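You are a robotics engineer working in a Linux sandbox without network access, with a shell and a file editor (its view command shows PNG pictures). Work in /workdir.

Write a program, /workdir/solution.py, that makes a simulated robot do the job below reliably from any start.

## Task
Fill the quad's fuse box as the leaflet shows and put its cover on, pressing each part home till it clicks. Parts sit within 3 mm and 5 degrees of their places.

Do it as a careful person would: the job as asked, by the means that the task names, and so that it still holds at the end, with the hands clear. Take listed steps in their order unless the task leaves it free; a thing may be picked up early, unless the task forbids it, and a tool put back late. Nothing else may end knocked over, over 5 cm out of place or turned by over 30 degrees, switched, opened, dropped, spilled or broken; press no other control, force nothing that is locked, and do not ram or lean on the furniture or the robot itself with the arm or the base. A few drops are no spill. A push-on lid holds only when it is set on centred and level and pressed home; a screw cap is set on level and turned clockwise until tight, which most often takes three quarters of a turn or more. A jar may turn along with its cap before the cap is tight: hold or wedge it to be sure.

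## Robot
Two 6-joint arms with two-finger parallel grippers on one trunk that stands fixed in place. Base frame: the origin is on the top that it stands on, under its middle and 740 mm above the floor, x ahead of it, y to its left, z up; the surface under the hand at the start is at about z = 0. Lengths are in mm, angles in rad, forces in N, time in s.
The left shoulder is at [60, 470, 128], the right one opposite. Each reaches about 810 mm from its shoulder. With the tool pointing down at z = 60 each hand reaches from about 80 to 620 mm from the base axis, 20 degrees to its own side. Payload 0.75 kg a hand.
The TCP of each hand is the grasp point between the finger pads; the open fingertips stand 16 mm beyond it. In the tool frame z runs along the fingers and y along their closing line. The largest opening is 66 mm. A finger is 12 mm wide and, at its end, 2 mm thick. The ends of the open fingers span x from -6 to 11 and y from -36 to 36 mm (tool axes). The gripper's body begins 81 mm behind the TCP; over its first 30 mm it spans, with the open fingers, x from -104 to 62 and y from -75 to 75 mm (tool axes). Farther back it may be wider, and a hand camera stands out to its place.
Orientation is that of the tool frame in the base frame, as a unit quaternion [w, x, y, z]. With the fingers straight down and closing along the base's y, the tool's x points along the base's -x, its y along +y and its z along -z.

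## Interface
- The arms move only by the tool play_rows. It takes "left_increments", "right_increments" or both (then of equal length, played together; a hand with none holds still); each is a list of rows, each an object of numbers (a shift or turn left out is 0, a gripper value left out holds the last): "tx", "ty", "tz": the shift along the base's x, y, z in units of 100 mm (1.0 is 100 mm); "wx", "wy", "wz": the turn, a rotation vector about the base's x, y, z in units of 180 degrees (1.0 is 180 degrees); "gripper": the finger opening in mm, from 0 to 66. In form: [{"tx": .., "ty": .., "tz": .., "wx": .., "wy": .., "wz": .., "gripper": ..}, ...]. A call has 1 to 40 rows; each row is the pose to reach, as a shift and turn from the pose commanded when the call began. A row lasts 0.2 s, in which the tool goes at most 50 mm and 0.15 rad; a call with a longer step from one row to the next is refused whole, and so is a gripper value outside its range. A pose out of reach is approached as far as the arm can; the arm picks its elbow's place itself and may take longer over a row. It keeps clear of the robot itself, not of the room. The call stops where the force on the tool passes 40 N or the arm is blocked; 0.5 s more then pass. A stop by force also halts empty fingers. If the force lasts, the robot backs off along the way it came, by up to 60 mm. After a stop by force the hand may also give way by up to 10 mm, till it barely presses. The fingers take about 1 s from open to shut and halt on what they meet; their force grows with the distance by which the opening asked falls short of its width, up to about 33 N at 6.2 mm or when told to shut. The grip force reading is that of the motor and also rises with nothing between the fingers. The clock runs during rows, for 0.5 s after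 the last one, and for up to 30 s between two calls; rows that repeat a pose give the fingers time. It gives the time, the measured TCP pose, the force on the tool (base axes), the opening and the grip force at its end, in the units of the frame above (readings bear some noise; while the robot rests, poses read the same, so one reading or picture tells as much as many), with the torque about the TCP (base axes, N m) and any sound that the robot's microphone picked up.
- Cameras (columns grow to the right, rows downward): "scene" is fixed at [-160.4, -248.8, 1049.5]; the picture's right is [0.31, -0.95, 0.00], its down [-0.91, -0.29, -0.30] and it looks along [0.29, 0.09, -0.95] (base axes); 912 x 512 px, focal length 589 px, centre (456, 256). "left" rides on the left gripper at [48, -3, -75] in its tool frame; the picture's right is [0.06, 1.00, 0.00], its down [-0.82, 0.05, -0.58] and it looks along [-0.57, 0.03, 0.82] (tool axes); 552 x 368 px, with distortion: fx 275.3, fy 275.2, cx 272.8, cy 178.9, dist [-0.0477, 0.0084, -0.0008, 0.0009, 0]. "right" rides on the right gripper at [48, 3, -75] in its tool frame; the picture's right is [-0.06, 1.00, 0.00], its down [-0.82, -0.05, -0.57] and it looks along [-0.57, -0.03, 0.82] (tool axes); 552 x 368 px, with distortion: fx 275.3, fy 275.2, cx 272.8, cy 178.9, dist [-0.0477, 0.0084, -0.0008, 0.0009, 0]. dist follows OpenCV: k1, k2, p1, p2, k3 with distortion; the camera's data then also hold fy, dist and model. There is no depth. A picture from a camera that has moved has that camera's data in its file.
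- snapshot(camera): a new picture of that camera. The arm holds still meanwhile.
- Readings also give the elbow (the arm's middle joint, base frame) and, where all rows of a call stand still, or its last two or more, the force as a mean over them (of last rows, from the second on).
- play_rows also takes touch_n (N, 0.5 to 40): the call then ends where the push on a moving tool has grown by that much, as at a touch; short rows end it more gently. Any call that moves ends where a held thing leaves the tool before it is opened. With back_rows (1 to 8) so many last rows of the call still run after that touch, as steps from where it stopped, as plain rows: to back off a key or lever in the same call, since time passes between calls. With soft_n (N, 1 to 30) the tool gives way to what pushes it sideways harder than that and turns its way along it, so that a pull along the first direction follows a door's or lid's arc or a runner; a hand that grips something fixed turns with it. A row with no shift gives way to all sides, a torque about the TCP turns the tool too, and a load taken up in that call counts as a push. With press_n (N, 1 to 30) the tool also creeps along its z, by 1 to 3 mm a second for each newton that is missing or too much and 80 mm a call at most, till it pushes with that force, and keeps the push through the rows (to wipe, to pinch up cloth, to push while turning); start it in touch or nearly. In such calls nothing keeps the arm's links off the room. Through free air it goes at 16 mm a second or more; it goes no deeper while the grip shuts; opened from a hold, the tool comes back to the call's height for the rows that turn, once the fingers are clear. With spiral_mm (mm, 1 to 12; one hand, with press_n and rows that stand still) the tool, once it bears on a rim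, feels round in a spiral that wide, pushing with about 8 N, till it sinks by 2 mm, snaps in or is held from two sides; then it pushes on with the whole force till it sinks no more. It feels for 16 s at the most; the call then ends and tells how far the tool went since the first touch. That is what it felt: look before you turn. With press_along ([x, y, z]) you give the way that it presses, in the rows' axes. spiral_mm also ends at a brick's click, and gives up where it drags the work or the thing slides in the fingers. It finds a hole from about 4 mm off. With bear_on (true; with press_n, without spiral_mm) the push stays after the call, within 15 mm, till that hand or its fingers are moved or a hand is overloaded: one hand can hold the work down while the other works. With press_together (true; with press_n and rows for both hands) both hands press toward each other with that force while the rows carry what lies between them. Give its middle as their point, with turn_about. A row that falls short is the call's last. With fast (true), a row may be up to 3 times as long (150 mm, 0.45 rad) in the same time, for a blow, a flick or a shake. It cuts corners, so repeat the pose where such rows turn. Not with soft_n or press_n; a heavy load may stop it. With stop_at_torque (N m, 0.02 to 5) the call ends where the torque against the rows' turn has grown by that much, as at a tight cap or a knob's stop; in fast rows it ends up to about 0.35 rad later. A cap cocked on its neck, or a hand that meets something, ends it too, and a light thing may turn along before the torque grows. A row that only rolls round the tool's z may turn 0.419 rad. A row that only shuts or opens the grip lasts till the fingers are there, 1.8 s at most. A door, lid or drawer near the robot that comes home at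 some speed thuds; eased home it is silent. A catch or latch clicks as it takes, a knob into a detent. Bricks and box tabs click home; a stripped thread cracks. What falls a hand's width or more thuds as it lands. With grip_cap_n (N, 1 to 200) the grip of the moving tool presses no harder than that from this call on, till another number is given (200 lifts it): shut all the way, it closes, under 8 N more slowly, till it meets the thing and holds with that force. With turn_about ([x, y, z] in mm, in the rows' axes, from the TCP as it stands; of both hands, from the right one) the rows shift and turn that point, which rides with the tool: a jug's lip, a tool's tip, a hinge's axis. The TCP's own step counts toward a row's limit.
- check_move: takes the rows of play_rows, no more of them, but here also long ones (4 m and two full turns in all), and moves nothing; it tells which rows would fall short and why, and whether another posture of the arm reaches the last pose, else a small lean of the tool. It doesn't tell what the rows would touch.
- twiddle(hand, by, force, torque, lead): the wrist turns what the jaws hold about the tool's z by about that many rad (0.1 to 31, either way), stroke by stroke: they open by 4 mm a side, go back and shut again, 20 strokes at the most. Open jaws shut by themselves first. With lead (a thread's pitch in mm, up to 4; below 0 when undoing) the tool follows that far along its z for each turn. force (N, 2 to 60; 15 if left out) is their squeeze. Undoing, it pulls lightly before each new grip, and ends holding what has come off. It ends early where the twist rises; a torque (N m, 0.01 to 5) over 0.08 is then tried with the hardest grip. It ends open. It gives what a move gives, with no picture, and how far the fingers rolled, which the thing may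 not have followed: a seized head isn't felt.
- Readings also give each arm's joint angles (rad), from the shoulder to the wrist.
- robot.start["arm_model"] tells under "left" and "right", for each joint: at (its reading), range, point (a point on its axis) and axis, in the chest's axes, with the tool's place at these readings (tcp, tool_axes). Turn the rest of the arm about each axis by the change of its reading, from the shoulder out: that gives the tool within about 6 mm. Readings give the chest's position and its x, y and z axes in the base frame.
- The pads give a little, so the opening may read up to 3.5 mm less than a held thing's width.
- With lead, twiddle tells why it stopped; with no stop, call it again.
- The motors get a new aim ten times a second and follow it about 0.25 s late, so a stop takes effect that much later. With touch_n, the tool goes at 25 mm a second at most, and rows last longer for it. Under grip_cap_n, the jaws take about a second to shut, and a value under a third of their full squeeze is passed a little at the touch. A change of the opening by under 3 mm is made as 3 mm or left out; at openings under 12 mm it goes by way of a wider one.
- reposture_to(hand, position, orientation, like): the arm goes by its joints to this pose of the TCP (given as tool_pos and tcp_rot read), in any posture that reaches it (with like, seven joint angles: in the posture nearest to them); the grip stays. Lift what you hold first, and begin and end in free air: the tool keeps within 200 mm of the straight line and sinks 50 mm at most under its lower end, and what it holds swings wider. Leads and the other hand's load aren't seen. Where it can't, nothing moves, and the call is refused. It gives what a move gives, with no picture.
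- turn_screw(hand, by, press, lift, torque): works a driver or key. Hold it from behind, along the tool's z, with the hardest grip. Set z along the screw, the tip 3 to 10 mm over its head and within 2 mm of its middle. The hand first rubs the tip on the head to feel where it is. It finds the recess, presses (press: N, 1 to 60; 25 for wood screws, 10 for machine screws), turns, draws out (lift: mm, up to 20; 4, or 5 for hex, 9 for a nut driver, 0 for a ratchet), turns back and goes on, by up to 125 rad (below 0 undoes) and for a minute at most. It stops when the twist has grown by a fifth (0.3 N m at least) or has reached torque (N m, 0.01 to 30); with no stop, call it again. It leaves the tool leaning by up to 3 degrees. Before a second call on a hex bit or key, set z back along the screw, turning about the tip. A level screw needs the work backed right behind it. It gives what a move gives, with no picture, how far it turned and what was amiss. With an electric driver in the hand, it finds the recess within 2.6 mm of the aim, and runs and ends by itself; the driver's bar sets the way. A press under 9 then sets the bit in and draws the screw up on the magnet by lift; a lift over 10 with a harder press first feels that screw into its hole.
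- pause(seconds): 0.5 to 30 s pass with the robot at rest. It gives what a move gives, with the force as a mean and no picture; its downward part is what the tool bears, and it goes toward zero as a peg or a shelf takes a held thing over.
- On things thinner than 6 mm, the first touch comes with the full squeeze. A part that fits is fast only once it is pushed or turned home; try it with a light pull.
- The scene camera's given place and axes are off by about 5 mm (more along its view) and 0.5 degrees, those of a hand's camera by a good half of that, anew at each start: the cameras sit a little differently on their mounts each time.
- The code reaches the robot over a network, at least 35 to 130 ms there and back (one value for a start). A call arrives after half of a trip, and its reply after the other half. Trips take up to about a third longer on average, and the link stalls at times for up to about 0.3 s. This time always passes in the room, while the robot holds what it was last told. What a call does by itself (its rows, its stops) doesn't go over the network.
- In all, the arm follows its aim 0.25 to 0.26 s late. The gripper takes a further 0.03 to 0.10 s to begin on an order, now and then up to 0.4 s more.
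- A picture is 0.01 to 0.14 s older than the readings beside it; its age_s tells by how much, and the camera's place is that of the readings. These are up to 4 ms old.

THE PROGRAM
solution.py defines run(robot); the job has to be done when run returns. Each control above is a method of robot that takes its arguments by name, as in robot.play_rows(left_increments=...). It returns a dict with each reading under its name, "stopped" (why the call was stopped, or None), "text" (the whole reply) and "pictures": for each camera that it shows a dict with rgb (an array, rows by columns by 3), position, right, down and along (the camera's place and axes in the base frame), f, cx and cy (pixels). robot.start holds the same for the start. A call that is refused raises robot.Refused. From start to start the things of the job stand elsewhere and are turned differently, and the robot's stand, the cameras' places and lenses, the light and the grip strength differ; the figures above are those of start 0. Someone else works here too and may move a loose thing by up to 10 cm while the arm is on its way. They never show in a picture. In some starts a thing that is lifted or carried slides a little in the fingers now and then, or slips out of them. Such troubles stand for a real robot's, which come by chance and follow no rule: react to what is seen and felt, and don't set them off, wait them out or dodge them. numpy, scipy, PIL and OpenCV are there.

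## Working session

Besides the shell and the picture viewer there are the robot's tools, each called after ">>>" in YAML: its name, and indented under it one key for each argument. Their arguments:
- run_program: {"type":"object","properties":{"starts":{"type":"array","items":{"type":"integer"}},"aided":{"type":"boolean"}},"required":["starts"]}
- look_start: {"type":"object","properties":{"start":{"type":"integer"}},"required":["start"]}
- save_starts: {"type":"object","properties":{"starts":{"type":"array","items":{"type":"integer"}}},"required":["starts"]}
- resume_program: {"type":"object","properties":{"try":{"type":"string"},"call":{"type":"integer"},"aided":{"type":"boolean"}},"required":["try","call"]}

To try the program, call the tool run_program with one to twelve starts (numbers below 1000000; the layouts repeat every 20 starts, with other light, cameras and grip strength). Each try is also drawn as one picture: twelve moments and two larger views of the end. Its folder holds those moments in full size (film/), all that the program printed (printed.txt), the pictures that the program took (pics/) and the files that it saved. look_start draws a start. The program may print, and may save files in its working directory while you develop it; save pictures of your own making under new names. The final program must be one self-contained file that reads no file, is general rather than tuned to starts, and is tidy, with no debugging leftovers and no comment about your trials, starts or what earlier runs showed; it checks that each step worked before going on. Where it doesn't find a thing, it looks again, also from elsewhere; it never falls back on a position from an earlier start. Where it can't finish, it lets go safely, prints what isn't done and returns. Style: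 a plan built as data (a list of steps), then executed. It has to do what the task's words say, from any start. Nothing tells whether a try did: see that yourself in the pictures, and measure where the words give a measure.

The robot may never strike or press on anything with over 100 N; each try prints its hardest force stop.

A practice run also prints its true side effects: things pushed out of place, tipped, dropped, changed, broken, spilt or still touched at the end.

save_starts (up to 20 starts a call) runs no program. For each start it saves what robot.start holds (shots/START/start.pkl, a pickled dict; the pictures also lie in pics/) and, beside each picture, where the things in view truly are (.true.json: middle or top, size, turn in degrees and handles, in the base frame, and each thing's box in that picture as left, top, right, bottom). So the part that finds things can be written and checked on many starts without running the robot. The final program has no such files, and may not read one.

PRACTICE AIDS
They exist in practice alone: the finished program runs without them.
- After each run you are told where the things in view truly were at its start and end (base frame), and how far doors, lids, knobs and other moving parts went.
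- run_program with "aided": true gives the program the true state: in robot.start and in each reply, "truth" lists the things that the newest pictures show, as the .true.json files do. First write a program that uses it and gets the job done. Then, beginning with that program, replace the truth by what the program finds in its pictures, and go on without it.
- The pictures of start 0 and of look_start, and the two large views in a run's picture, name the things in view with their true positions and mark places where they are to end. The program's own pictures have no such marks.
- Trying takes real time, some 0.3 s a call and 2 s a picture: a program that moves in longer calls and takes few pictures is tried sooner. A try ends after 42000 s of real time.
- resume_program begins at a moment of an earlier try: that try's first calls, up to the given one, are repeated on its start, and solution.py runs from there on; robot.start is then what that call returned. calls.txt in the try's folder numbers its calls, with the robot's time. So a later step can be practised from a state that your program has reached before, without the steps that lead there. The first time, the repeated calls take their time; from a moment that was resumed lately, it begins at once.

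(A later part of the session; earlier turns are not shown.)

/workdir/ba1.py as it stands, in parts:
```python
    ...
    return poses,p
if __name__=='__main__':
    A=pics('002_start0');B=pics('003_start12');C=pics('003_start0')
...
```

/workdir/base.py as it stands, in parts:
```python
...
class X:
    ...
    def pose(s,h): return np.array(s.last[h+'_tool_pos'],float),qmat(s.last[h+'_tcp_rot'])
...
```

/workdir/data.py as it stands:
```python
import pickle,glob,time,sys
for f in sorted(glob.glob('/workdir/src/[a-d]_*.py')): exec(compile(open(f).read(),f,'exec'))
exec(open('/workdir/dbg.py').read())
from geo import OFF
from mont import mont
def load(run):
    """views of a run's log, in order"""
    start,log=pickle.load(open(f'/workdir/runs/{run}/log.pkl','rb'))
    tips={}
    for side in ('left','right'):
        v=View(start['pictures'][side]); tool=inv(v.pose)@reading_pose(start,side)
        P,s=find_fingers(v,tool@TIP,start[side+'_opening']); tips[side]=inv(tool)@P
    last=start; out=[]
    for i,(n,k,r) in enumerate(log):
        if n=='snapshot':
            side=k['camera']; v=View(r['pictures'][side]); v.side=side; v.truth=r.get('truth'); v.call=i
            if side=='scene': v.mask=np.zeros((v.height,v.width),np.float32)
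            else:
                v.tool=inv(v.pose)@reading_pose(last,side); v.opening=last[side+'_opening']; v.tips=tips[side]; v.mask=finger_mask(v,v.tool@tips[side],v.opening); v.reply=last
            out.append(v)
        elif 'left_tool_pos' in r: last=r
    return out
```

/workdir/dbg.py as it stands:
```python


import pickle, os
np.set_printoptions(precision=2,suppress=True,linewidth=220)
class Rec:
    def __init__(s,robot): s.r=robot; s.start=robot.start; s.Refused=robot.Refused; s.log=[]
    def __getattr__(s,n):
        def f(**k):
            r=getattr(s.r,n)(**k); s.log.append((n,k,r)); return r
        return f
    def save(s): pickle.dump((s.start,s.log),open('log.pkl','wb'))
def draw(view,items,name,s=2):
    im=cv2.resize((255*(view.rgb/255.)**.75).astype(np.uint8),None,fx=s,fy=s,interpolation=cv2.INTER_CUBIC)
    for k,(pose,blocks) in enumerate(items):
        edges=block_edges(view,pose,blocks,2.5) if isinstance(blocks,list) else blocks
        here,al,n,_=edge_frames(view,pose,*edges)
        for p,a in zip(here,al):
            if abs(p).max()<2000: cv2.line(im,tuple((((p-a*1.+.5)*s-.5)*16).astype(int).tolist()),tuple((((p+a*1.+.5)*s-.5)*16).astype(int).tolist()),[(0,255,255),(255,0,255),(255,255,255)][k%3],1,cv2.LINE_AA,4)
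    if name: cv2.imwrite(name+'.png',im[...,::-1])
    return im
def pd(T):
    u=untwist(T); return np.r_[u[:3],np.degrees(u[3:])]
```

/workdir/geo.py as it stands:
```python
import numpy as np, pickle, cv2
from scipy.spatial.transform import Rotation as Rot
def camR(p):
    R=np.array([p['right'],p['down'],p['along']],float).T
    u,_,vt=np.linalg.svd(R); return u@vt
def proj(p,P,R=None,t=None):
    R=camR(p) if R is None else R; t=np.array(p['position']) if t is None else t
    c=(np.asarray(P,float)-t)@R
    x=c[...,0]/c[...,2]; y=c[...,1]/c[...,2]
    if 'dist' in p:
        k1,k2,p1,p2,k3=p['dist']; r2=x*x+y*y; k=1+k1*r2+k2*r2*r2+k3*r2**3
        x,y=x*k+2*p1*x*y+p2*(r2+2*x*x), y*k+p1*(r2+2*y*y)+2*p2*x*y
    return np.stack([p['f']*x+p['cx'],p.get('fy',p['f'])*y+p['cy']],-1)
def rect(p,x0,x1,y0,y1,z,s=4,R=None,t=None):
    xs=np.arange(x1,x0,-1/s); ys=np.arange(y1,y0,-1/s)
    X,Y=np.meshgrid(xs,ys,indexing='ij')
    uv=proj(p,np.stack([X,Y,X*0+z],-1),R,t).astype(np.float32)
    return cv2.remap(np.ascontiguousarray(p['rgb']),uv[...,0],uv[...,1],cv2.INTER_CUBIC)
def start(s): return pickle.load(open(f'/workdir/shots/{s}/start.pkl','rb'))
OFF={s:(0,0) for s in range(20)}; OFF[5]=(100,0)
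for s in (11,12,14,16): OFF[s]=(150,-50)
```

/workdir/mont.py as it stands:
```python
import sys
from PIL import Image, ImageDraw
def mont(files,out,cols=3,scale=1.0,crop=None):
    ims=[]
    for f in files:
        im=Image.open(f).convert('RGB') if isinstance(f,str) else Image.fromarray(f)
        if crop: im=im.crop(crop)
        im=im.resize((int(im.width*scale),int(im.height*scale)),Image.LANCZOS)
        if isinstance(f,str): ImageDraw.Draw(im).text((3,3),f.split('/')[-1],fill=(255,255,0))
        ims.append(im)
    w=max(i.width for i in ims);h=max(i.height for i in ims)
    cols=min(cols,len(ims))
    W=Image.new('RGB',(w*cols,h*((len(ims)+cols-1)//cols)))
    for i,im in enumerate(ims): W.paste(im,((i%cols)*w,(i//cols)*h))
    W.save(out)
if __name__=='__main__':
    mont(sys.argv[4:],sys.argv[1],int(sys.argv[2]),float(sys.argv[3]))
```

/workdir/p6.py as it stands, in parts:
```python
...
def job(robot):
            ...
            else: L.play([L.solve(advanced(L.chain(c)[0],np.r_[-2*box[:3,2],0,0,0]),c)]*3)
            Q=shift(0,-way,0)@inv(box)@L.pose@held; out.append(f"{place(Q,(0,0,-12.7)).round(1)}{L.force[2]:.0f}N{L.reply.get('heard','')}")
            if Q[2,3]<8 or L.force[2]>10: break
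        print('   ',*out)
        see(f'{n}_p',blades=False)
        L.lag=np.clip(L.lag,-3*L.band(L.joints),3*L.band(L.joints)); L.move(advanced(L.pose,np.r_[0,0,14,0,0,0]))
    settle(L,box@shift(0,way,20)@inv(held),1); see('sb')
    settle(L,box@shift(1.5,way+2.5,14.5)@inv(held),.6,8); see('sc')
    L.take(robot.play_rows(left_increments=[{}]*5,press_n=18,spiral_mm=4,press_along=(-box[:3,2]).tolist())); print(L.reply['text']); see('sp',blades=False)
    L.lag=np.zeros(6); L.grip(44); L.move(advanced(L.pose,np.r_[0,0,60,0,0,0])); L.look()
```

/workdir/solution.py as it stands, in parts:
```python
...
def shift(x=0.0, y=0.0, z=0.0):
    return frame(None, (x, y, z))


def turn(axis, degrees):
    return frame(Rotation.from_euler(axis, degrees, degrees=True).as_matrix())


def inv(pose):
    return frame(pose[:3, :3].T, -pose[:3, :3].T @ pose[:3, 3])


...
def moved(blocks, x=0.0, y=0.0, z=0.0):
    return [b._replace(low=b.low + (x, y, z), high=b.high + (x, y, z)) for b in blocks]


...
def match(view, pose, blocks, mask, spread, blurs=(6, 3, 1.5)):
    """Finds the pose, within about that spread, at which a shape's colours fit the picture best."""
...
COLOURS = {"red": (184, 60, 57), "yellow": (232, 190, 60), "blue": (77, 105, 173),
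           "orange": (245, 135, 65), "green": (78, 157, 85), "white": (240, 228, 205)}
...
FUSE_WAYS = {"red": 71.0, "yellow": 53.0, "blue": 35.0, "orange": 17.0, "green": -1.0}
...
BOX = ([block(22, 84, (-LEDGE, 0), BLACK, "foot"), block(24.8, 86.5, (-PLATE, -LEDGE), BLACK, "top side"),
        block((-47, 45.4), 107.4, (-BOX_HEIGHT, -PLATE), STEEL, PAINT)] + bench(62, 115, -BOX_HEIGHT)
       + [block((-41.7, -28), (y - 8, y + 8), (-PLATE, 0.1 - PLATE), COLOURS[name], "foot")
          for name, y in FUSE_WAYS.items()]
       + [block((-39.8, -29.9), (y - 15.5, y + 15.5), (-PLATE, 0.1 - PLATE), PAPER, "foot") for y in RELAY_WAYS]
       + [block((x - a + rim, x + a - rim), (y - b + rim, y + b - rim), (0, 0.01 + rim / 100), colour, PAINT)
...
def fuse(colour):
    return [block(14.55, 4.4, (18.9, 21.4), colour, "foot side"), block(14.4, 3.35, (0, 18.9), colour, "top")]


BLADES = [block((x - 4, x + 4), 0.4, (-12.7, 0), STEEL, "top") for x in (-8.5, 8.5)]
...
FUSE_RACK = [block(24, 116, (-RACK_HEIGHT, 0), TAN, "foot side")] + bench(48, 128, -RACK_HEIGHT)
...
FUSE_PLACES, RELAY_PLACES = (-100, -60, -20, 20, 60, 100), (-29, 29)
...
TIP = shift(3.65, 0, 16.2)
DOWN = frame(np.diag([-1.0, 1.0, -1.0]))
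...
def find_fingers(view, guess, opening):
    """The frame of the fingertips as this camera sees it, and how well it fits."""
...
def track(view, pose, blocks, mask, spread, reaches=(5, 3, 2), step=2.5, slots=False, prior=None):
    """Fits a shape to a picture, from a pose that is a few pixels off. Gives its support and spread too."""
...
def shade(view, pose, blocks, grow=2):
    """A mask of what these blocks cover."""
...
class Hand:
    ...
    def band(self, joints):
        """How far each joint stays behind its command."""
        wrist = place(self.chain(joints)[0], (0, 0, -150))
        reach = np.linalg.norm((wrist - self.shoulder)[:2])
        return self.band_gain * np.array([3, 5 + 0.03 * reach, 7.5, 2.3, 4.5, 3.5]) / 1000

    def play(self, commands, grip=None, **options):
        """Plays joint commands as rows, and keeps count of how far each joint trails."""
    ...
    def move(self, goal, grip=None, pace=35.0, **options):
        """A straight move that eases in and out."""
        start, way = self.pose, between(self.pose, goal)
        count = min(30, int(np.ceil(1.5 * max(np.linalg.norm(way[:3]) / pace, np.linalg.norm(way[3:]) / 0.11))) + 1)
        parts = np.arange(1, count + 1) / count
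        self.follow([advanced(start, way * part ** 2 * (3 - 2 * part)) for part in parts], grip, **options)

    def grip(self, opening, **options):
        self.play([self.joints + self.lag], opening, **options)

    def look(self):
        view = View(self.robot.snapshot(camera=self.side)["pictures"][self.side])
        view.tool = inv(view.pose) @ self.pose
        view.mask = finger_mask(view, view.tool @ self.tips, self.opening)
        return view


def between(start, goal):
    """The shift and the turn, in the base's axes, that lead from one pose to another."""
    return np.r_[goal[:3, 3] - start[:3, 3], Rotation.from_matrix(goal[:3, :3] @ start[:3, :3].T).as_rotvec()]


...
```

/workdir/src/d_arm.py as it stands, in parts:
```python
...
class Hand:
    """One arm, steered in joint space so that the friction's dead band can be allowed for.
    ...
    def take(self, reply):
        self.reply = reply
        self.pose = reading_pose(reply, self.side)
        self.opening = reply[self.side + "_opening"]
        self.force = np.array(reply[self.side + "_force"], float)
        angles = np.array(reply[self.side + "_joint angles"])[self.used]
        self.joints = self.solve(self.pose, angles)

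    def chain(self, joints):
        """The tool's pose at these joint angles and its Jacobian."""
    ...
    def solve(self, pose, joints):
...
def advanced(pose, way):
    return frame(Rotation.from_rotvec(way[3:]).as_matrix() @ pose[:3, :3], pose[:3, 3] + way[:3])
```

View /workdir/v/a.png

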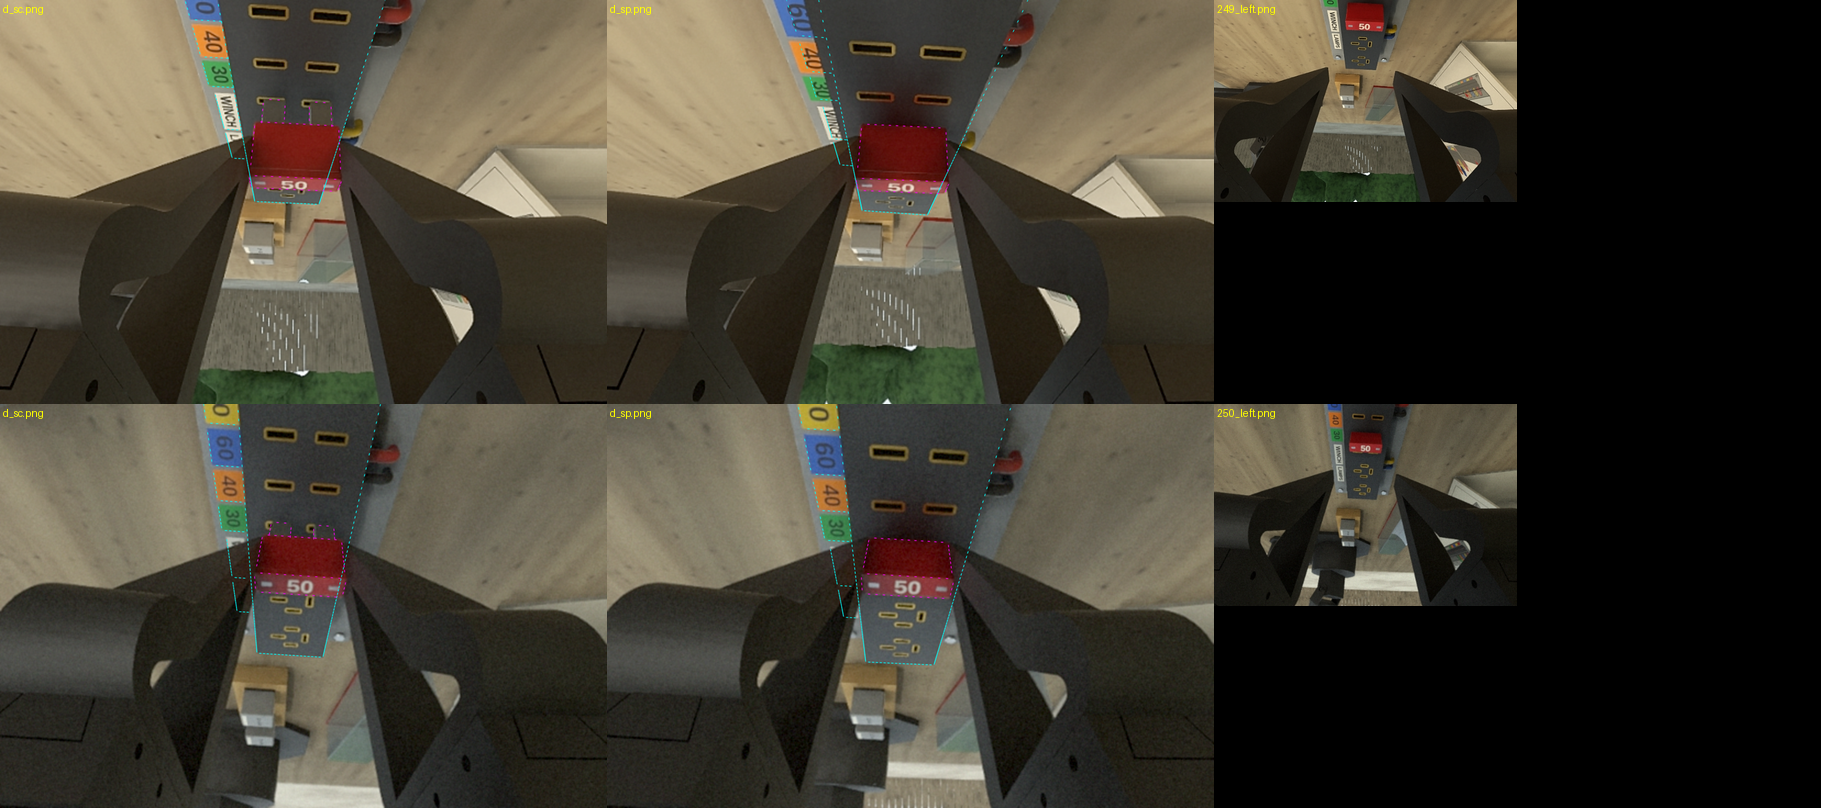

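```bash
cd /workdir && python3 - <<'EOF'
import pickle
for run in ('007_start12','007_start2','004_start0'):
    st,log=pickle.load(open(f'runs/{run}/log.pkl','rb'))
    print(run,[(i,r['heard']) for i,(n,k,r) in enumerate(log) if 'heard' in r])
    for i,(n,k,r) in enumerate(log):
        if 'spiral_mm' in k: print(i,r['t']-[x[2]['t'] for x in log[:i] if 't' in x[2]][-1],[a for a in r if a not in st])
    if run[:3]=='007':
        for n,k,r in log[-5:]:
            if 'truth' in r: print([t for t in r['truth'] if 'red' in t['name']])
EOF
grep -E '^push|^p[0-9]+ box' runs/004_start0/printed.txt | cut -c1-170 | sed -E 's/box.*PART/PART/' | head -40
```

```text
007_start12 []
214 13.5 ['left_mean force', 'right_mean force', "left joints allow a turn about the tool's z of", 'the left tool went since the first touch', 'stopped in row 5 (left hand)']
[{'name': 'red maxi fuse', 'centre': [279.0, -133.0, 38.0], 'size': [9.0, 29.0, 34.0], 'yaw': -89.0, 'tilt': 4, 'foot_top_z': [20.0, 55.0]}]
[{'name': 'red maxi fuse', 'centre': [279.0, -133.0, 38.0], 'size': [9.0, 29.0, 34.0], 'yaw': -89.0, 'tilt': 4, 'foot_top_z': [20.0, 55.0]}]
[{'name': 'red maxi fuse', 'centre': [279.0, -133.0, 37.0], 'size': [9.0, 29.0, 34.0], 'yaw': -89.0, 'tilt': 0, 'foot_top_z': [20.0, 55.0]}]
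[{'name': 'red maxi fuse', 'centre': [279.0, -133.0, 37.0], 'size': [9.0, 29.0, 34.0], 'yaw': -89.0, 'tilt': 0, 'foot_top_z': [20.0, 55.0]}]
[{'name': 'red maxi fuse', 'centre': [279.0, -133.0, 37.0], 'size': [9.0, 29.0, 34.0], 'yaw': -89.0, 'tilt': 0, 'foot_top_z': [20.0, 55.0]}]
007_start2 []
214 8.400000000000006 ['left_mean force', 'right_mean force', "left joints allow a turn about the tool's z of", 'the left tool went since the first touch', 'stopped in row 5 (left hand)']
[{'name': 'red maxi fuse', 'centre': [127.0, -82.0, 38.0], 'size': [9.0, 29.0, 34.0], 'yaw': -90.0, 'tilt': 7, 'foot_top_z': [20.0, 55.0]}]
[{'name': 'red maxi fuse', 'centre': [127.0, -82.0, 38.0], 'size': [9.0, 29.0, 34.0], 'yaw': -90.0, 'tilt': 7, 'foot_top_z': [20.0, 55.0]}]
[{'name': 'red maxi fuse', 'centre': [127.0, -83.0, 37.0], 'size': [9.0, 29.0, 34.0], 'yaw': -90.0, 'tilt': 0, 'foot_top_z': [20.0, 55.0]}]
[{'name': 'red maxi fuse', 'centre': [127.0, -83.0, 37.0], 'size': [9.0, 29.0, 34.0], 'yaw': -90.0, 'tilt': 0, 'foot_top_z': [20.0, 55.0]}]
[{'name': 'red maxi fuse', 'centre': [127.0, -83.0, 37.0], 'size': [9.0, 29.0, 34.0], 'yaw': -90.0, 'tilt': 0, 'foot_top_z': [20.0, 55.0]}]
004_start0 [(45, 'snap'), (102, 'snap')]
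push 0 [-0.16  2.13 13.46  0.06  0.17  0.37] [-0.7  0.9  3.7] [0.03, -0.04, 0.01] [-2. 19. -0.  1.  3. -4.] None []
p00 PART [ 0.05  2.53 13.48  0.15 -0.22  0.67]
push 1 [ 0.67 -0.01  9.74 -0.09  0.16  0.46] [-1.   5.2  3.1] [0.16, 0.04, 0.04] [-1. 19. -6.  1. -4. -4.] None []
push 2 [ 0.88  0.03  5.93 -0.34 -0.11  0.25] [-0.3  2.9 10.8] [0.2, 0.05, 0.27] [ 3. 19.  4. -1. -0. -4.] None []
p02 PART [ 0.48 -0.04  6.03  0.02  0.11  0.47]
push 3 [ 0.49 -0.04  5.83  0.02  0.11  0.47] [-0.1  5.1 13. ] [0.32, 0.08, 0.24] [ 3. 23.  8. -0. -8. -5.] None []
push 4 [ 0.5  -0.82  4.23 -0.14 -0.05  0.49] [ 0.   5.3 13.5] [0.36, 0.05, 0.22] [ 2. 24. 10.  3. -8. -8.] None []
p04 PART [ 0.48  0.27  5.07  0.52 -0.1   0.45]
push 5 [ 0.61 -0.17  1.99  0.6  -0.18  0.47] [ 0.2  6.3 14.6] [0.34, 0.0, 0.13] [  1.  23.  13.   5. -10. -10.] None [('heard', 'snap')]
push 6 [ 0.48 -0.8   1.47  0.2  -0.31  0.16] [ 0.3  7.6 19.7] [0.36, -0.14, 0.13] [ 1. 28. 11.  5. -7. -4.] None []
p06 PART [ 0.38 -0.18  1.16  2.55  0.    0.15]
push 7 [ 0.17 -0.66  0.85  2.3   0.08  0.06] [-0.8 10.  23.4] [0.39, -0.13, 0.14] [ 2. 33. 12.  2. -9. -1.] None []
push 8 [ 0.21 -0.8   0.63  1.89 -0.01 -0.01] [-0.4 11.4 27. ] [0.38, -0.15, 0.14] [ 2. 41.  8.  1. -6.  1.] None []
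p08 PART [ 0.43 -0.65  0.61  4.08 -0.28 -0.08]
push 9 [ 0.4  -0.68  0.51  4.   -0.2  -0.09] [-1.1 14.  29.4] [0.44, -0.1, 0.15] [  3.  46.  10.  -1. -12.   2.] None []
push 0 [-0.39  0.02 11.05 -0.43 -0.06 -0.03] [ 0.1 -0.7  4.7] [0.1, 0.05, 0.02] [ 2. 20. -4. -2.  4.  4.] None []
p00 PART [-0.64 -0.13 11.01 -0.21  0.26 -0.25]
push 1 [-0.58 -0.06  9.4  -0.21 -0.06 -0.21] [ 0.3 -1.9  4.8] [0.07, 0.05, 0.05] [ 2. 19.  5. -2. -3.  4.] None []
push 2 [-0.49 -0.18  6.3  -0.37 -0.02  0.11] [-0.6 -0.4  6.8] [-0.02, 0.03, 0.03] [-3. 19.  4. -2. -1.  1.] None []
p02 PART [-0.96  0.87  7.05  0.5   1.26 -0.87]
push 3 [-0.64  1.1   5.85  0.33  1.29 -0.71] [-1.4 -1.8  9.7] [0.13, 0.02, 0.05] [-2. 24.  2. -3. -1. -1.] None []
push 4 [-0.38  0.75  4.96  0.25  1.21 -0.7 ] [-0.7  0.6 15. ] [0.19, 0.02, 0.04] [-2. 27.  5. -1. -5. -2.] None []
p04 PART [-0.42 -0.78  4.02 -1.58  2.63 -2.18]
push 5 [-0.21 -0.54  2.62 -1.67  2.73 -2.03] [-1.2  1.5 13.7] [0.18, 0.1, 0.0] [-1. 30.  4. -3. -6. -3.] None []
push 6 [-0.1  -0.57  0.51 -1.91  2.63 -2.11] [ 0.   1.2 11.8] [0.17, 0.0, 0.02] [-1. 34.  0. -3. -2. -1.] None [('heard', 'snap')]
p06 PART [ 0.29 -1.75 -0.18 -2.13  1.8  -1.37]
push 7 [ 0.38 -1.99 -0.87 -2.21  1.87 -1.38] [-1.1  3.8 20.5] [0.33, -0.06, 0.0] [ 0. 37.  3. -5. -7.  0.] None []
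push 8 [ 0.35 -2.36 -1.16 -2.37  1.71 -1.37] [-0.8  6.6 22.3] [0.32, -0.08, 0.03] [-1. 42.  4. -1. -9. -3.] None []
p08 PART [ 0.16 -3.71 -2.24 -2.02  1.32 -1.52]
push 9 [-0.06 -4.31 -2.62 -2.26  1.37 -1.78] [-1.6  7.1 25.1] [0.27, -0.09, -0.06] [ -0.  46.   6.  -5. -11.   3.] None []
push 10 [ 0.18 -5.21 -2.89 -2.51  1.3  -1.61] [-1.5  8.5 28. ] [0.29, -0.01, -0.06] [ -0.  50.   9.  -3. -13.  -1.] None []
p10 PART [ 0.06 -4.41 -2.46  0.39  0.2  -0.21]
push 11 [ 0.07 -5.03 -2.54  0.07  0.18 -0.38] [-1.4  9.1 32.1] [0.3, -0.01, -0.08] [  0.  55.   9.  -5. -13.   3.] None []
```

```bash
cd /workdir && cat > armfit.py <<'EOF'
from data import *
class Fake: pass
def series(run,side):
    st,log=pickle.load(open(f'runs/{run}/log.pkl','rb')); r=Fake(); r.start=st; h=Hand(r,side)
    cmd=h.pose.copy(); qc=h.joints.copy(); out=[]
    for n,k,rep in log:
        if n!='play_rows': continue
        rows=k.get(side+'_increments')
        if not rows: continue
        if rep['stopped'] or 'press_n' in k: break
        w=np.array([rows[-1].get(a,0) for a in ('tx','ty','tz','wx','wy','wz')])*([100]*3+[np.pi]*3)
        cmd=advanced(cmd,w); h.take(rep); qc=h.solve(cmd,h.joints)
        J=h.chain(h.joints)[1]; tau=J[:3].T@h.force/1000+J[3:].T@np.array(rep[side+'_torque'])
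        out.append(np.r_[h.joints,qc,tau,h.force])
    return np.array(out)
def plot(panels,name,w=460,h=330,cols=3):
    ims=[]
    for title,curves in panels:
        im=np.full((h,w,3),255,np.uint8); X=np.concatenate([c[0] for c in curves]); Y=np.concatenate([c[1] for c in curves])
        x0,x1,y0,y1=X.min(),X.max(),Y.min(),Y.max()
        f=lambda x,y:np.c_[20+(x-x0)/(x1-x0+1e-9)*(w-40),h-20-(y-y0)/(y1-y0+1e-9)*(h-50)].astype(np.int32)
        cv2.line(im,tuple(f(x0,0)[0].tolist()),tuple(f(x1,0)[0].tolist()),(200,200,200)); cv2.line(im,tuple(f(0,y0)[0].tolist()),tuple(f(0,y1)[0].tolist()),(200,200,200))
        for k,c in enumerate(curves):
            col=[(220,0,0),(0,0,220),(0,150,0),(0,0,0)][k%4]
            if len(c)>2: cv2.polylines(im,[f(c[0],c[1])],False,col,1,cv2.LINE_AA)
            for p in f(c[0],c[1]): cv2.circle(im,tuple(p.tolist()),2,col,-1)
        cv2.putText(im,f'{title} x[{x0:.2f},{x1:.2f}] y[{y0:.2f},{y1:.2f}]',(5,15),0,.45,(0,0,0)); cv2.rectangle(im,(0,0),(w-1,h-1),(0,0,0)); ims.append(im)
    mont(ims,name,cols)
if __name__=='__main__':
    S=[series(r,'left') for r in ('007_start2','007_start12','004_start0')]
    P=[(f'j{j+1} lag vs tau',[((s[12:,6+j]-s[12:,j])*1000,s[12:,12+j]) for s in S]) for j in range(6)]
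    s=S[0][30:]
    P+=[(f'j{j+1} cmd vs q',[((s[:,6+j]-s[:,j].mean())*1000,(s[:,j]-s[:,j].mean())*1000,1)]) for j in range(6)]
    plot(P,'v/a.png')
EOF
python3 armfit.py
```

```text
(no output)
```

View /workdir/v/a.png

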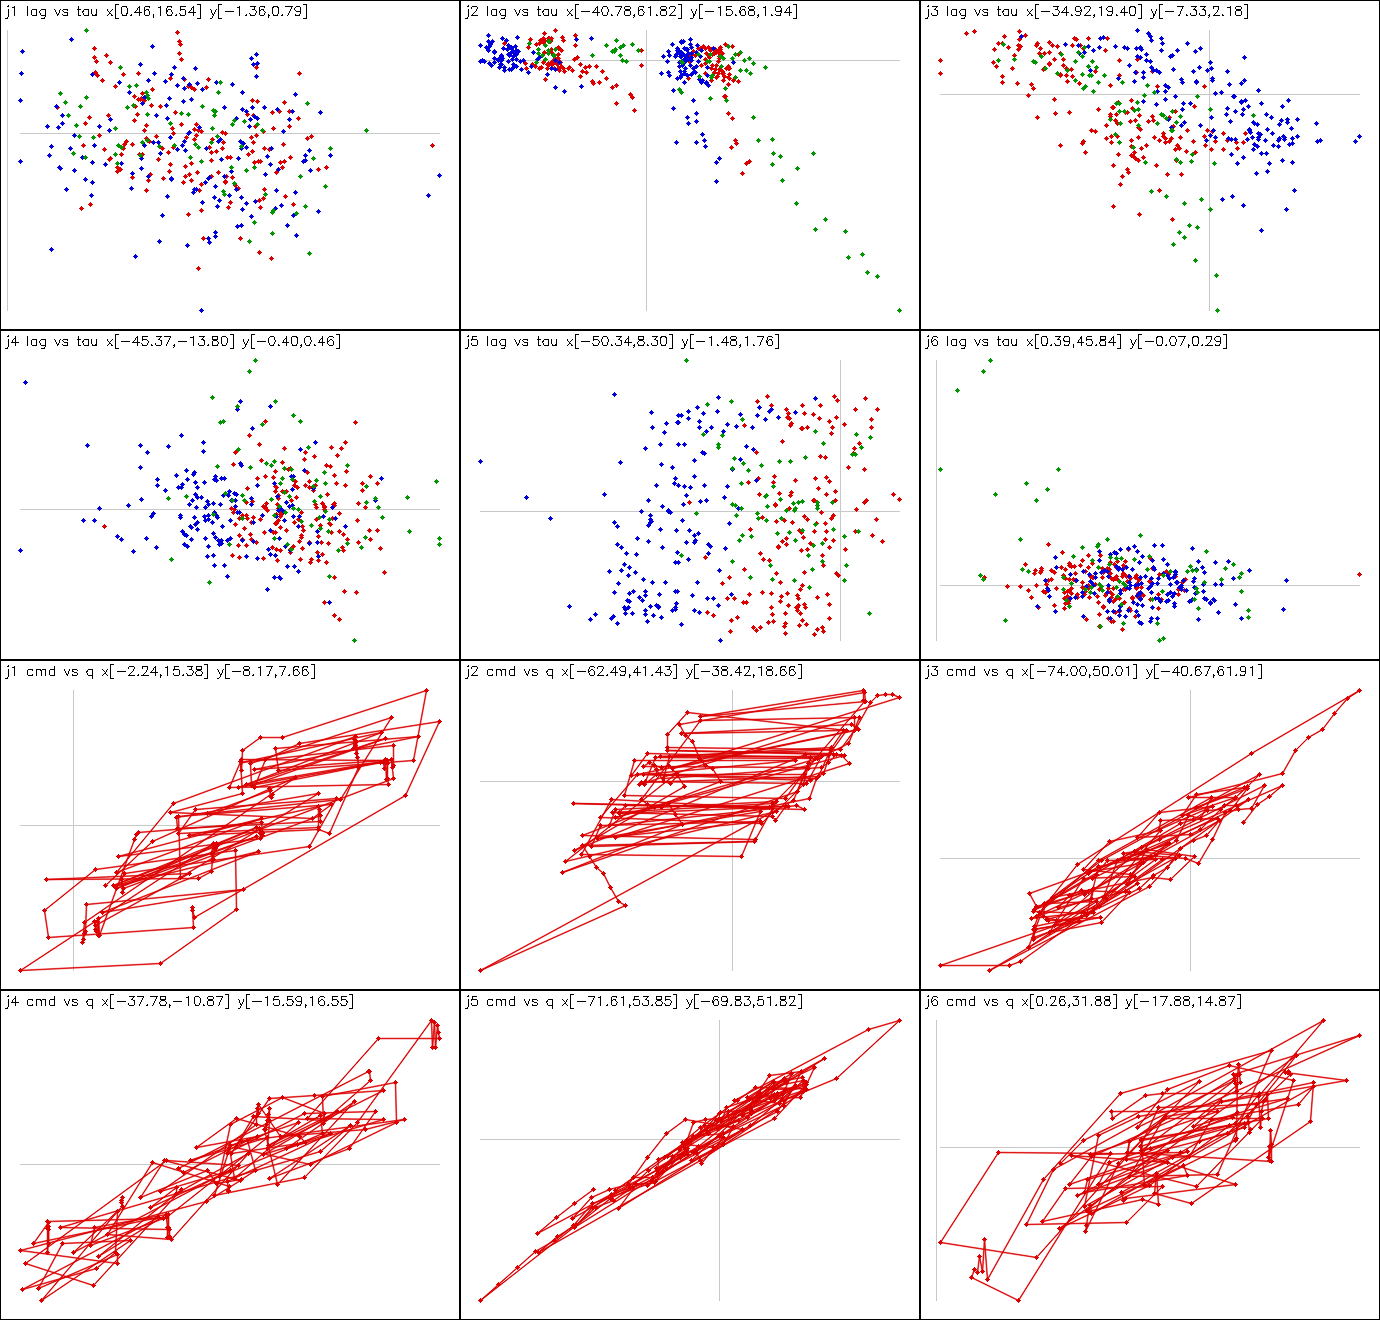

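```bash
cd /workdir && python3 - <<'EOF'
import pickle
st,log=pickle.load(open('runs/004_start0/log.pkl','rb'))
for i,(n,k,r) in enumerate(log):
    if 'truth' in r and (38<i<60 or i>95):
        print(i,r.get('heard',''),[(t['name'][:3],t['centre'],t['tilt']) for t in r['truth'] if t['name'][:3] in(('red',) if i<60 else ('yel',))],end='; ')
EOF
cat > p7.py <<'EOF'
def settle(h,goal,tol=.4,n=6,tag=''):
    for i in range(n):
        h.move(goal); e=between(goal,h.pose)
        if np.linalg.norm(e[:2])<tol and abs(e[2])<1.2: break
def run(robot):
    robot=Rec(robot)
    try: job(robot)
    finally: robot.save()
def job(robot):
    t={t['name']:t['centre'] for t in robot.start['truth']}
    o=np.array(t['blue maxi fuse'])-[128,260,23]
    L,R=Hand(robot,'left'),Hand(robot,'right')
    v=L.look(); P,s=find_fingers(v,v.tool@TIP,L.opening); L.tips=inv(v.tool)@P
    R.move(shift(250,-400,290)@DOWN)
    lean=15 if o[0]<50 else 30
    G=shift(0,0,8)@turn('x',-lean)@turn('z',-90)@DOWN
    rack=shift(*(o+[128,160,19])); box=shift(*(o+[128,-100,33]))
    places=dict(zip(['orange','yellow','red','white','green','blue'],FUSE_PLACES)); bshape=list(BOX)
    for name,mode in (('green','press'),('orange','spiral18'),('blue','spiral6'),('yellow','tilt4'),('red','tilt7')):
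        print('==',name,mode)
        shape=FUSE_RACK+sum([moved(fuse(COLOURS[c]),y=p) for c,p in places.items()],[])
        y,way=places.pop(name),FUSE_WAYS[name]; FUSE=fuse(COLOURS[name])
        L.move(rack@shift(0,y,70)@G@inv(L.tips),44)
        for z in (45,20,0):
            settle(L,rack@shift(0,y,z)@G@inv(L.tips),1 if z else .5,tag='rack')
            v=L.look(); P=inv(v.pose)@rack
            if z==45: P,_=match(v,P,shape,v.mask,[10,10,10,.05,.05,.05])
            P,s,sd=track(v,P,shape,v.mask,[5,5,5,.05,.05,.05]); rack=v.pose@P
        L.grip(0)
        v=L.look(); H=inv(v.pose)@rack@shift(0,y,0); H,s,sd=track(v,H,FUSE,None,[2,2,2,.05,.01,.01]); held=inv(v.tool)@H
        for z in (15,60):
            L.move(rack@shift(0,y,z)@inv(held),pace=15)
        L.move(box@shift(0,way,55)@inv(held))
        def say(tag):
            tr=[(t['centre'],t['tilt']) for t in L.reply['truth'] if t['name'].startswith(name)]
            Q=shift(0,-way,0)@inv(box)@L.pose@held
            print(' ',tag,pd(Q).round(1),L.force,L.reply.get('heard',''),tr,(L.reply['stopped'] or '')[:60])
        def see(tag,coarse=False,blades=True):
            nonlocal box,held
            sh=FUSE+BLADES*blades
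            v=L.look(); H,s,sd=track(v,v.tool@held,sh,None,[2,2,2,.05,.01,.01],step=2); held=inv(v.tool)@H
            m=np.maximum(v.mask,shade(v,H,FUSE+BLADES)); P=inv(v.pose)@box
            if coarse: P,_=match(v,P,bshape,m,[10,10,10,.05,.05,.05])
            P,s2,sd=track(v,P,bshape,m,[5,5,5,.05,.05,.05],step=4,slots=True); box=v.pose@P
            draw(v,[(P,bshape),(H,sh)],f'd_{name}_{tag}')
        def press(**k):
            L.take(robot.play_rows(left_increments=[{}]*k.pop('n',5),press_along=(-box[:3,2]).tolist(),**k)); L.lag=np.zeros(6); say('press'+str(k))
        def push(n=10,top=22):
            for i in range(n):
                c=L.joints+L.lag; L.play([L.solve(advanced(L.chain(c)[0],np.r_[-3*box[:3,2],0,0,0]),c)]*3); say('push')
                if L.force[2]>top or 'heard' in L.reply: break
        def pull():
            L.lag=np.clip(L.lag,-1.5*L.band(L.joints),1.5*L.band(L.joints)); z=L.pose[2,3]; L.move(advanced(L.pose,np.r_[0,0,1,0,0,0])); say('pull')
            for i in range(5):
                if L.force[2]<-4 or L.pose[2,3]>z+2.5: break
                c=L.joints+L.lag; L.play([L.solve(advanced(L.chain(c)[0],np.r_[2*box[:3,2],0,0,0]),c)]*3); say('pull')
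        see('a',True)
        settle(L,box@shift(0,way,25)@inv(held),1); see('b')
        dy=2 if 'spiral' in mode else 0
        T=turn('x',-int(mode[4:])) if 'tilt' in mode else np.eye(4)
        settle(L,box@shift(0,way+dy,3)@T@shift(0,0,12.7)@inv(held),.5,8); see('c'); say('hover')
        if mode=='spiral18': press(press_n=18,spiral_mm=4); pull(); push()
        else:
            press(press_n=6 if mode=='spiral6' else 4,spiral_mm=4); see('d',blades=False); say('seen')
            if mode=='press': press(press_n=20,n=25); pull()
            else: push(); pull()
        L.lag=np.zeros(6); L.grip(40); say('open'); L.move(advanced(L.pose,np.r_[0,0,60,0,0,0])); bshape+=moved(FUSE,y=way)
    L.look()
EOF
cat src/[a-d]_*.py dbg.py p7.py > solution.py
```

```text
39  [('red', [129.0, -29.0, 47.0], 2)]; 40  [('red', [129.0, -29.0, 43.0], 2)]; 41  [('red', [129.0, -29.0, 43.0], 2)]; 42  [('red', [129.0, -29.0, 43.0], 2)]; 43  [('red', [129.0, -29.0, 41.0], 2)]; 44  [('red', [129.0, -29.0, 41.0], 2)]; 45 snap [('red', [129.0, -30.0, 38.0], 3)]; 46  [('red', [129.0, -30.0, 38.0], 4)]; 47  [('red', [129.0, -30.0, 38.0], 4)]; 48  [('red', [129.0, -30.0, 38.0], 4)]; 49  [('red', [129.0, -30.0, 38.0], 5)]; 50  [('red', [129.0, -30.0, 38.0], 5)]; 51  [('red', [129.0, -30.0, 38.0], 5)]; 52  [('red', [129.0, -30.0, 38.0], 5)]; 53  [('red', [129.0, -29.0, 38.0], 0)]; 54  [('red', [129.0, -29.0, 38.0], 0)]; 55  [('red', [129.0, -29.0, 38.0], 0)]; 56  [('red', [129.0, -29.0, 38.0], 0)]; 57  [('red', [129.0, -29.0, 38.0], 0)]; 58  [('red', [129.0, -29.0, 38.0], 0)]; 59  [('red', [129.0, -29.0, 38.0], 0)]; 96  [('yel', [128.0, -47.0, 44.0], 1)]; 97  [('yel', [128.0, -47.0, 44.0], 1)]; 98  [('yel', [128.0, -47.0, 43.0], 1)]; 99  [('yel', [128.0, -47.0, 42.0], 1)]; 100  [('yel', [128.0, -47.0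, 42.0], 1)]; 101  [('yel', [128.0, -47.0, 40.0], 1)]; 102 snap [('yel', [128.0, -47.0, 38.0], 1)]; 103  [('yel', [128.0, -47.0, 38.0], 1)]; 104  [('yel', [128.0, -47.0, 38.0], 1)]; 105  [('yel', [128.0, -47.0, 38.0], 1)]; 106  [('yel', [128.0, -47.0, 38.0], 1)]; 107  [('yel', [128.0, -47.0, 38.0], 2)]; 108  [('yel', [128.0, -48.0, 38.0], 3)]; 109  [('yel', [128.0, -48.0, 38.0], 3)]; 110  [('yel', [128.0, -48.0, 38.0], 4)]; 111  [('yel', [128.0, -48.0, 38.0], 4)]; 112  [('yel', [128.0, -47.0, 38.0], 0)]; 113  [('yel', [128.0, -47.0, 38.0], 0)]; 114  [('yel', [128.0, -47.0, 38.0], 0)]; 
```

>>> run_program:
  starts: [2]
  aided: true

```text
start 2: the program ran to its end; ended at 309 s after 227 calls; force stops 0; side effects: none; picture: runs/008_start2/film.png
truly, at the start (base frame, mm): yellow maxi fuse middle [128.0, 100.0, 23.0], turned -90.0 degrees; green maxi fuse middle [128.0, 220.0, 23.0], turned -90.0 degrees; orange maxi fuse middle [128.0, 60.0, 23.0], turned -90.0 degrees; red maxi fuse middle [128.0, 140.0, 23.0], turned -90.0 degrees; blue maxi fuse middle [128.0, 260.0, 23.0], turned -90.0 degrees; cube relay middle [103.0, -281.0, 26.0], turned -90.0 degrees; cube relay middle [103.0, -339.0, 26.0], turned -90.0 degrees; clear fuse cover middle [212.0, -307.0, 23.0], turned -95.0 degrees; fuse box leaflet middle [412.0, -336.0, 133.0], turned -76.0 degrees; white maxi fuse middle [128.0, 180.0, 23.0], turned -90.0 degrees; flashlight middle [438.0, 485.0, 22.0], turned -35.0 degrees
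truly, at the end (base frame, mm): yellow maxi fuse middle [129.0, -47.0, 43.0], turned -90.0 degrees; green maxi fuse middle [129.0, -101.0, 38.0], turned -90.0 degrees; orange maxi fuse middle [129.0, -83.0, 41.0], turned -90.0 degrees; red maxi fuse middle [128.0, -29.0, 38.0], turned -90.0 degrees; blue maxi fuse middle [129.0, -65.0, 39.0], turned -90.0 degrees; cube relay middle [103.0, -281.0, 26.0], turned -90.0 degrees; cube relay middle [103.0, -339.0, 26.0], turned -90.0 degrees; clear fuse cover middle [212.0, -307.0, 23.0], turned -95.0 degrees; white maxi fuse middle [128.0, 180.0, 23.0], turned -90.0 degrees; fuse box leaflet middle [412.0, -336.0, 133.0], turned -76.0 degrees
ft hand): it sank and bears again, or is
  seen [ 0.4  0.2  5.9 -1.6 -0.2  0.1] [0.2 2.1 1.2]  [([129.0, -47.0, 43.0], 1)] stopped in row 5 (left hand): it sank and bears again, or is
  push [ 0.4  0.2  5.9 -1.6 -0.2  0.1] [-0.4  1.7  2.9]  [([129.0, -47.0, 43.0], 1)] 
  push [ 0.4 -0.3  5.8 -1.7 -0.1  0.1] [-0.4  4.8  8.3]  [([129.0, -47.0, 43.0], 0)] 
  push [ 0.5 -1.5  5.4 -2.3 -0.1  0.2] [-0.4  3.7 10.6]  [([129.0, -48.0, 43.0], 2)] 
  push [ 0.5 -2.2  5.1 -2.6 -0.2  0.1] [ 0.2  3.1 13.4]  [([129.0, -48.0, 42.0], 3)] 
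  push [ 0.5 -2.6  4.9 -2.9 -0.2  0.1] [-1.   4.9 13.2]  [([129.0, -48.0, 42.0], 4)] 
  push [ 0.4 -3.6  4.7 -3.3 -0.3  0.2] [-1.7  4.7 14.6]  [([129.0, -49.0, 42.0], 6)] 
  push [ 0.4 -4.   4.5 -3.5 -0.4  0.2] [-0.7  6.3 17.4]  [([129.0, -49.0, 42.0], 6)] 
  push [ 0.4 -4.3  4.5 -3.8 -0.3  0.1] [-0.3  8.3 19.9]  [([129.0, -49.0, 42.0], 7)] 
  push [ 0.2 -4.7  4.3 -4.  -0.4  0.1] [-1.  10.8 23. ]  [([129.0, -49.0, 42.0], 7)] 
  pull [ 0.2 -4.3  4.7 -3.8 -0.5  0.2] [ 0.   1.6 -1.5]  [([129.0, -49.0, 42.0], 6)] 
  pull [ 0.2 -4.2  4.7 -3.8 -0.5  0.2] [ 1.3 -2.4 -3.2]  [([129.0, -49.0, 42.0], 6)] 
  pull [ 0.2 -4.2  4.7 -3.8 -0.5  0.2] [-0.2 -1.4 -6.3]  [([129.0, -49.0, 42.0], 6)] 
  open [ 0.7 -3.9  4.6 -3.8 -0.4  0.3] [ 0.9 -0.2  1.2]  [([129.0, -47.0, 43.0], 0)] 
== red tilt7
  hover [-0.1  2.3 12.4 -6.1 -0.3  0.4] [-0.5  4.5 -1. ]  [([129.0, -24.0, 58.0], 4)] 
  press{'press_n': 4, 'spiral_mm': 4} [-1.1 -2.6 -2.9 -6.7  0.2  0. ] [-0.1  1.3  0.7]  [([129.0, -28.0, 42.0], 5)] stopped in row 5 (left hand): it sank and bears again, or is
  seen [-0.9 -2.  -2.2 -8.   0.4  0.1] [-0.1  1.3  0.7]  [([129.0, -28.0, 42.0], 5)] stopped in row 5 (left hand): it sank and bears again, or is
  push [-0.9 -2.2 -2.3 -8.1  0.6  0. ] [0.7 1.9 6.3]  [([129.0, -28.0, 42.0], 5)] 
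  push [-0.9 -3.2 -2.2 -8.4  0.6  0.1] [-1.2  2.   8.4]  [([129.0, -28.0, 42.0], 3)] 
  push [-1.  -4.2 -2.5 -8.8  0.6  0.1] [-0.4  2.4 11.3]  [([129.0, -29.0, 42.0], 2)] 
  push [-1.  -4.9 -2.9 -9.1  0.6  0.1] [-1.3  3.1 12.5]  [([129.0, -29.0, 41.0], 1)] 
  push [-1.  -5.1 -3.2 -9.4  0.5  0.1] [-1.8  3.3 11. ]  [([129.0, -29.0, 41.0], 1)] 
  push [-1.  -5.2 -4.2 -9.4  0.4 -0. ] [-1.9  3.9 11.3]  [([129.0, -29.0, 40.0], 1)] 
  push [-1.2 -5.3 -5.7 -9.7  0.3  0.1] [-1.2  3.2 11.3] snap [([128.0, -29.0, 38.0], 1)] 
  pull [-1.2 -5.2 -5.6 -9.6  0.3  0.1] [ 0.  -2.5 -8.5]  [([128.0, -29.0, 38.0], 1)] 
  open [-2.4 -5.2 -5.6 -9.6  0.6 -0.1] [ 0.5  0.8 -0.6]  [([128.0, -29.0, 38.0], 1)]
```

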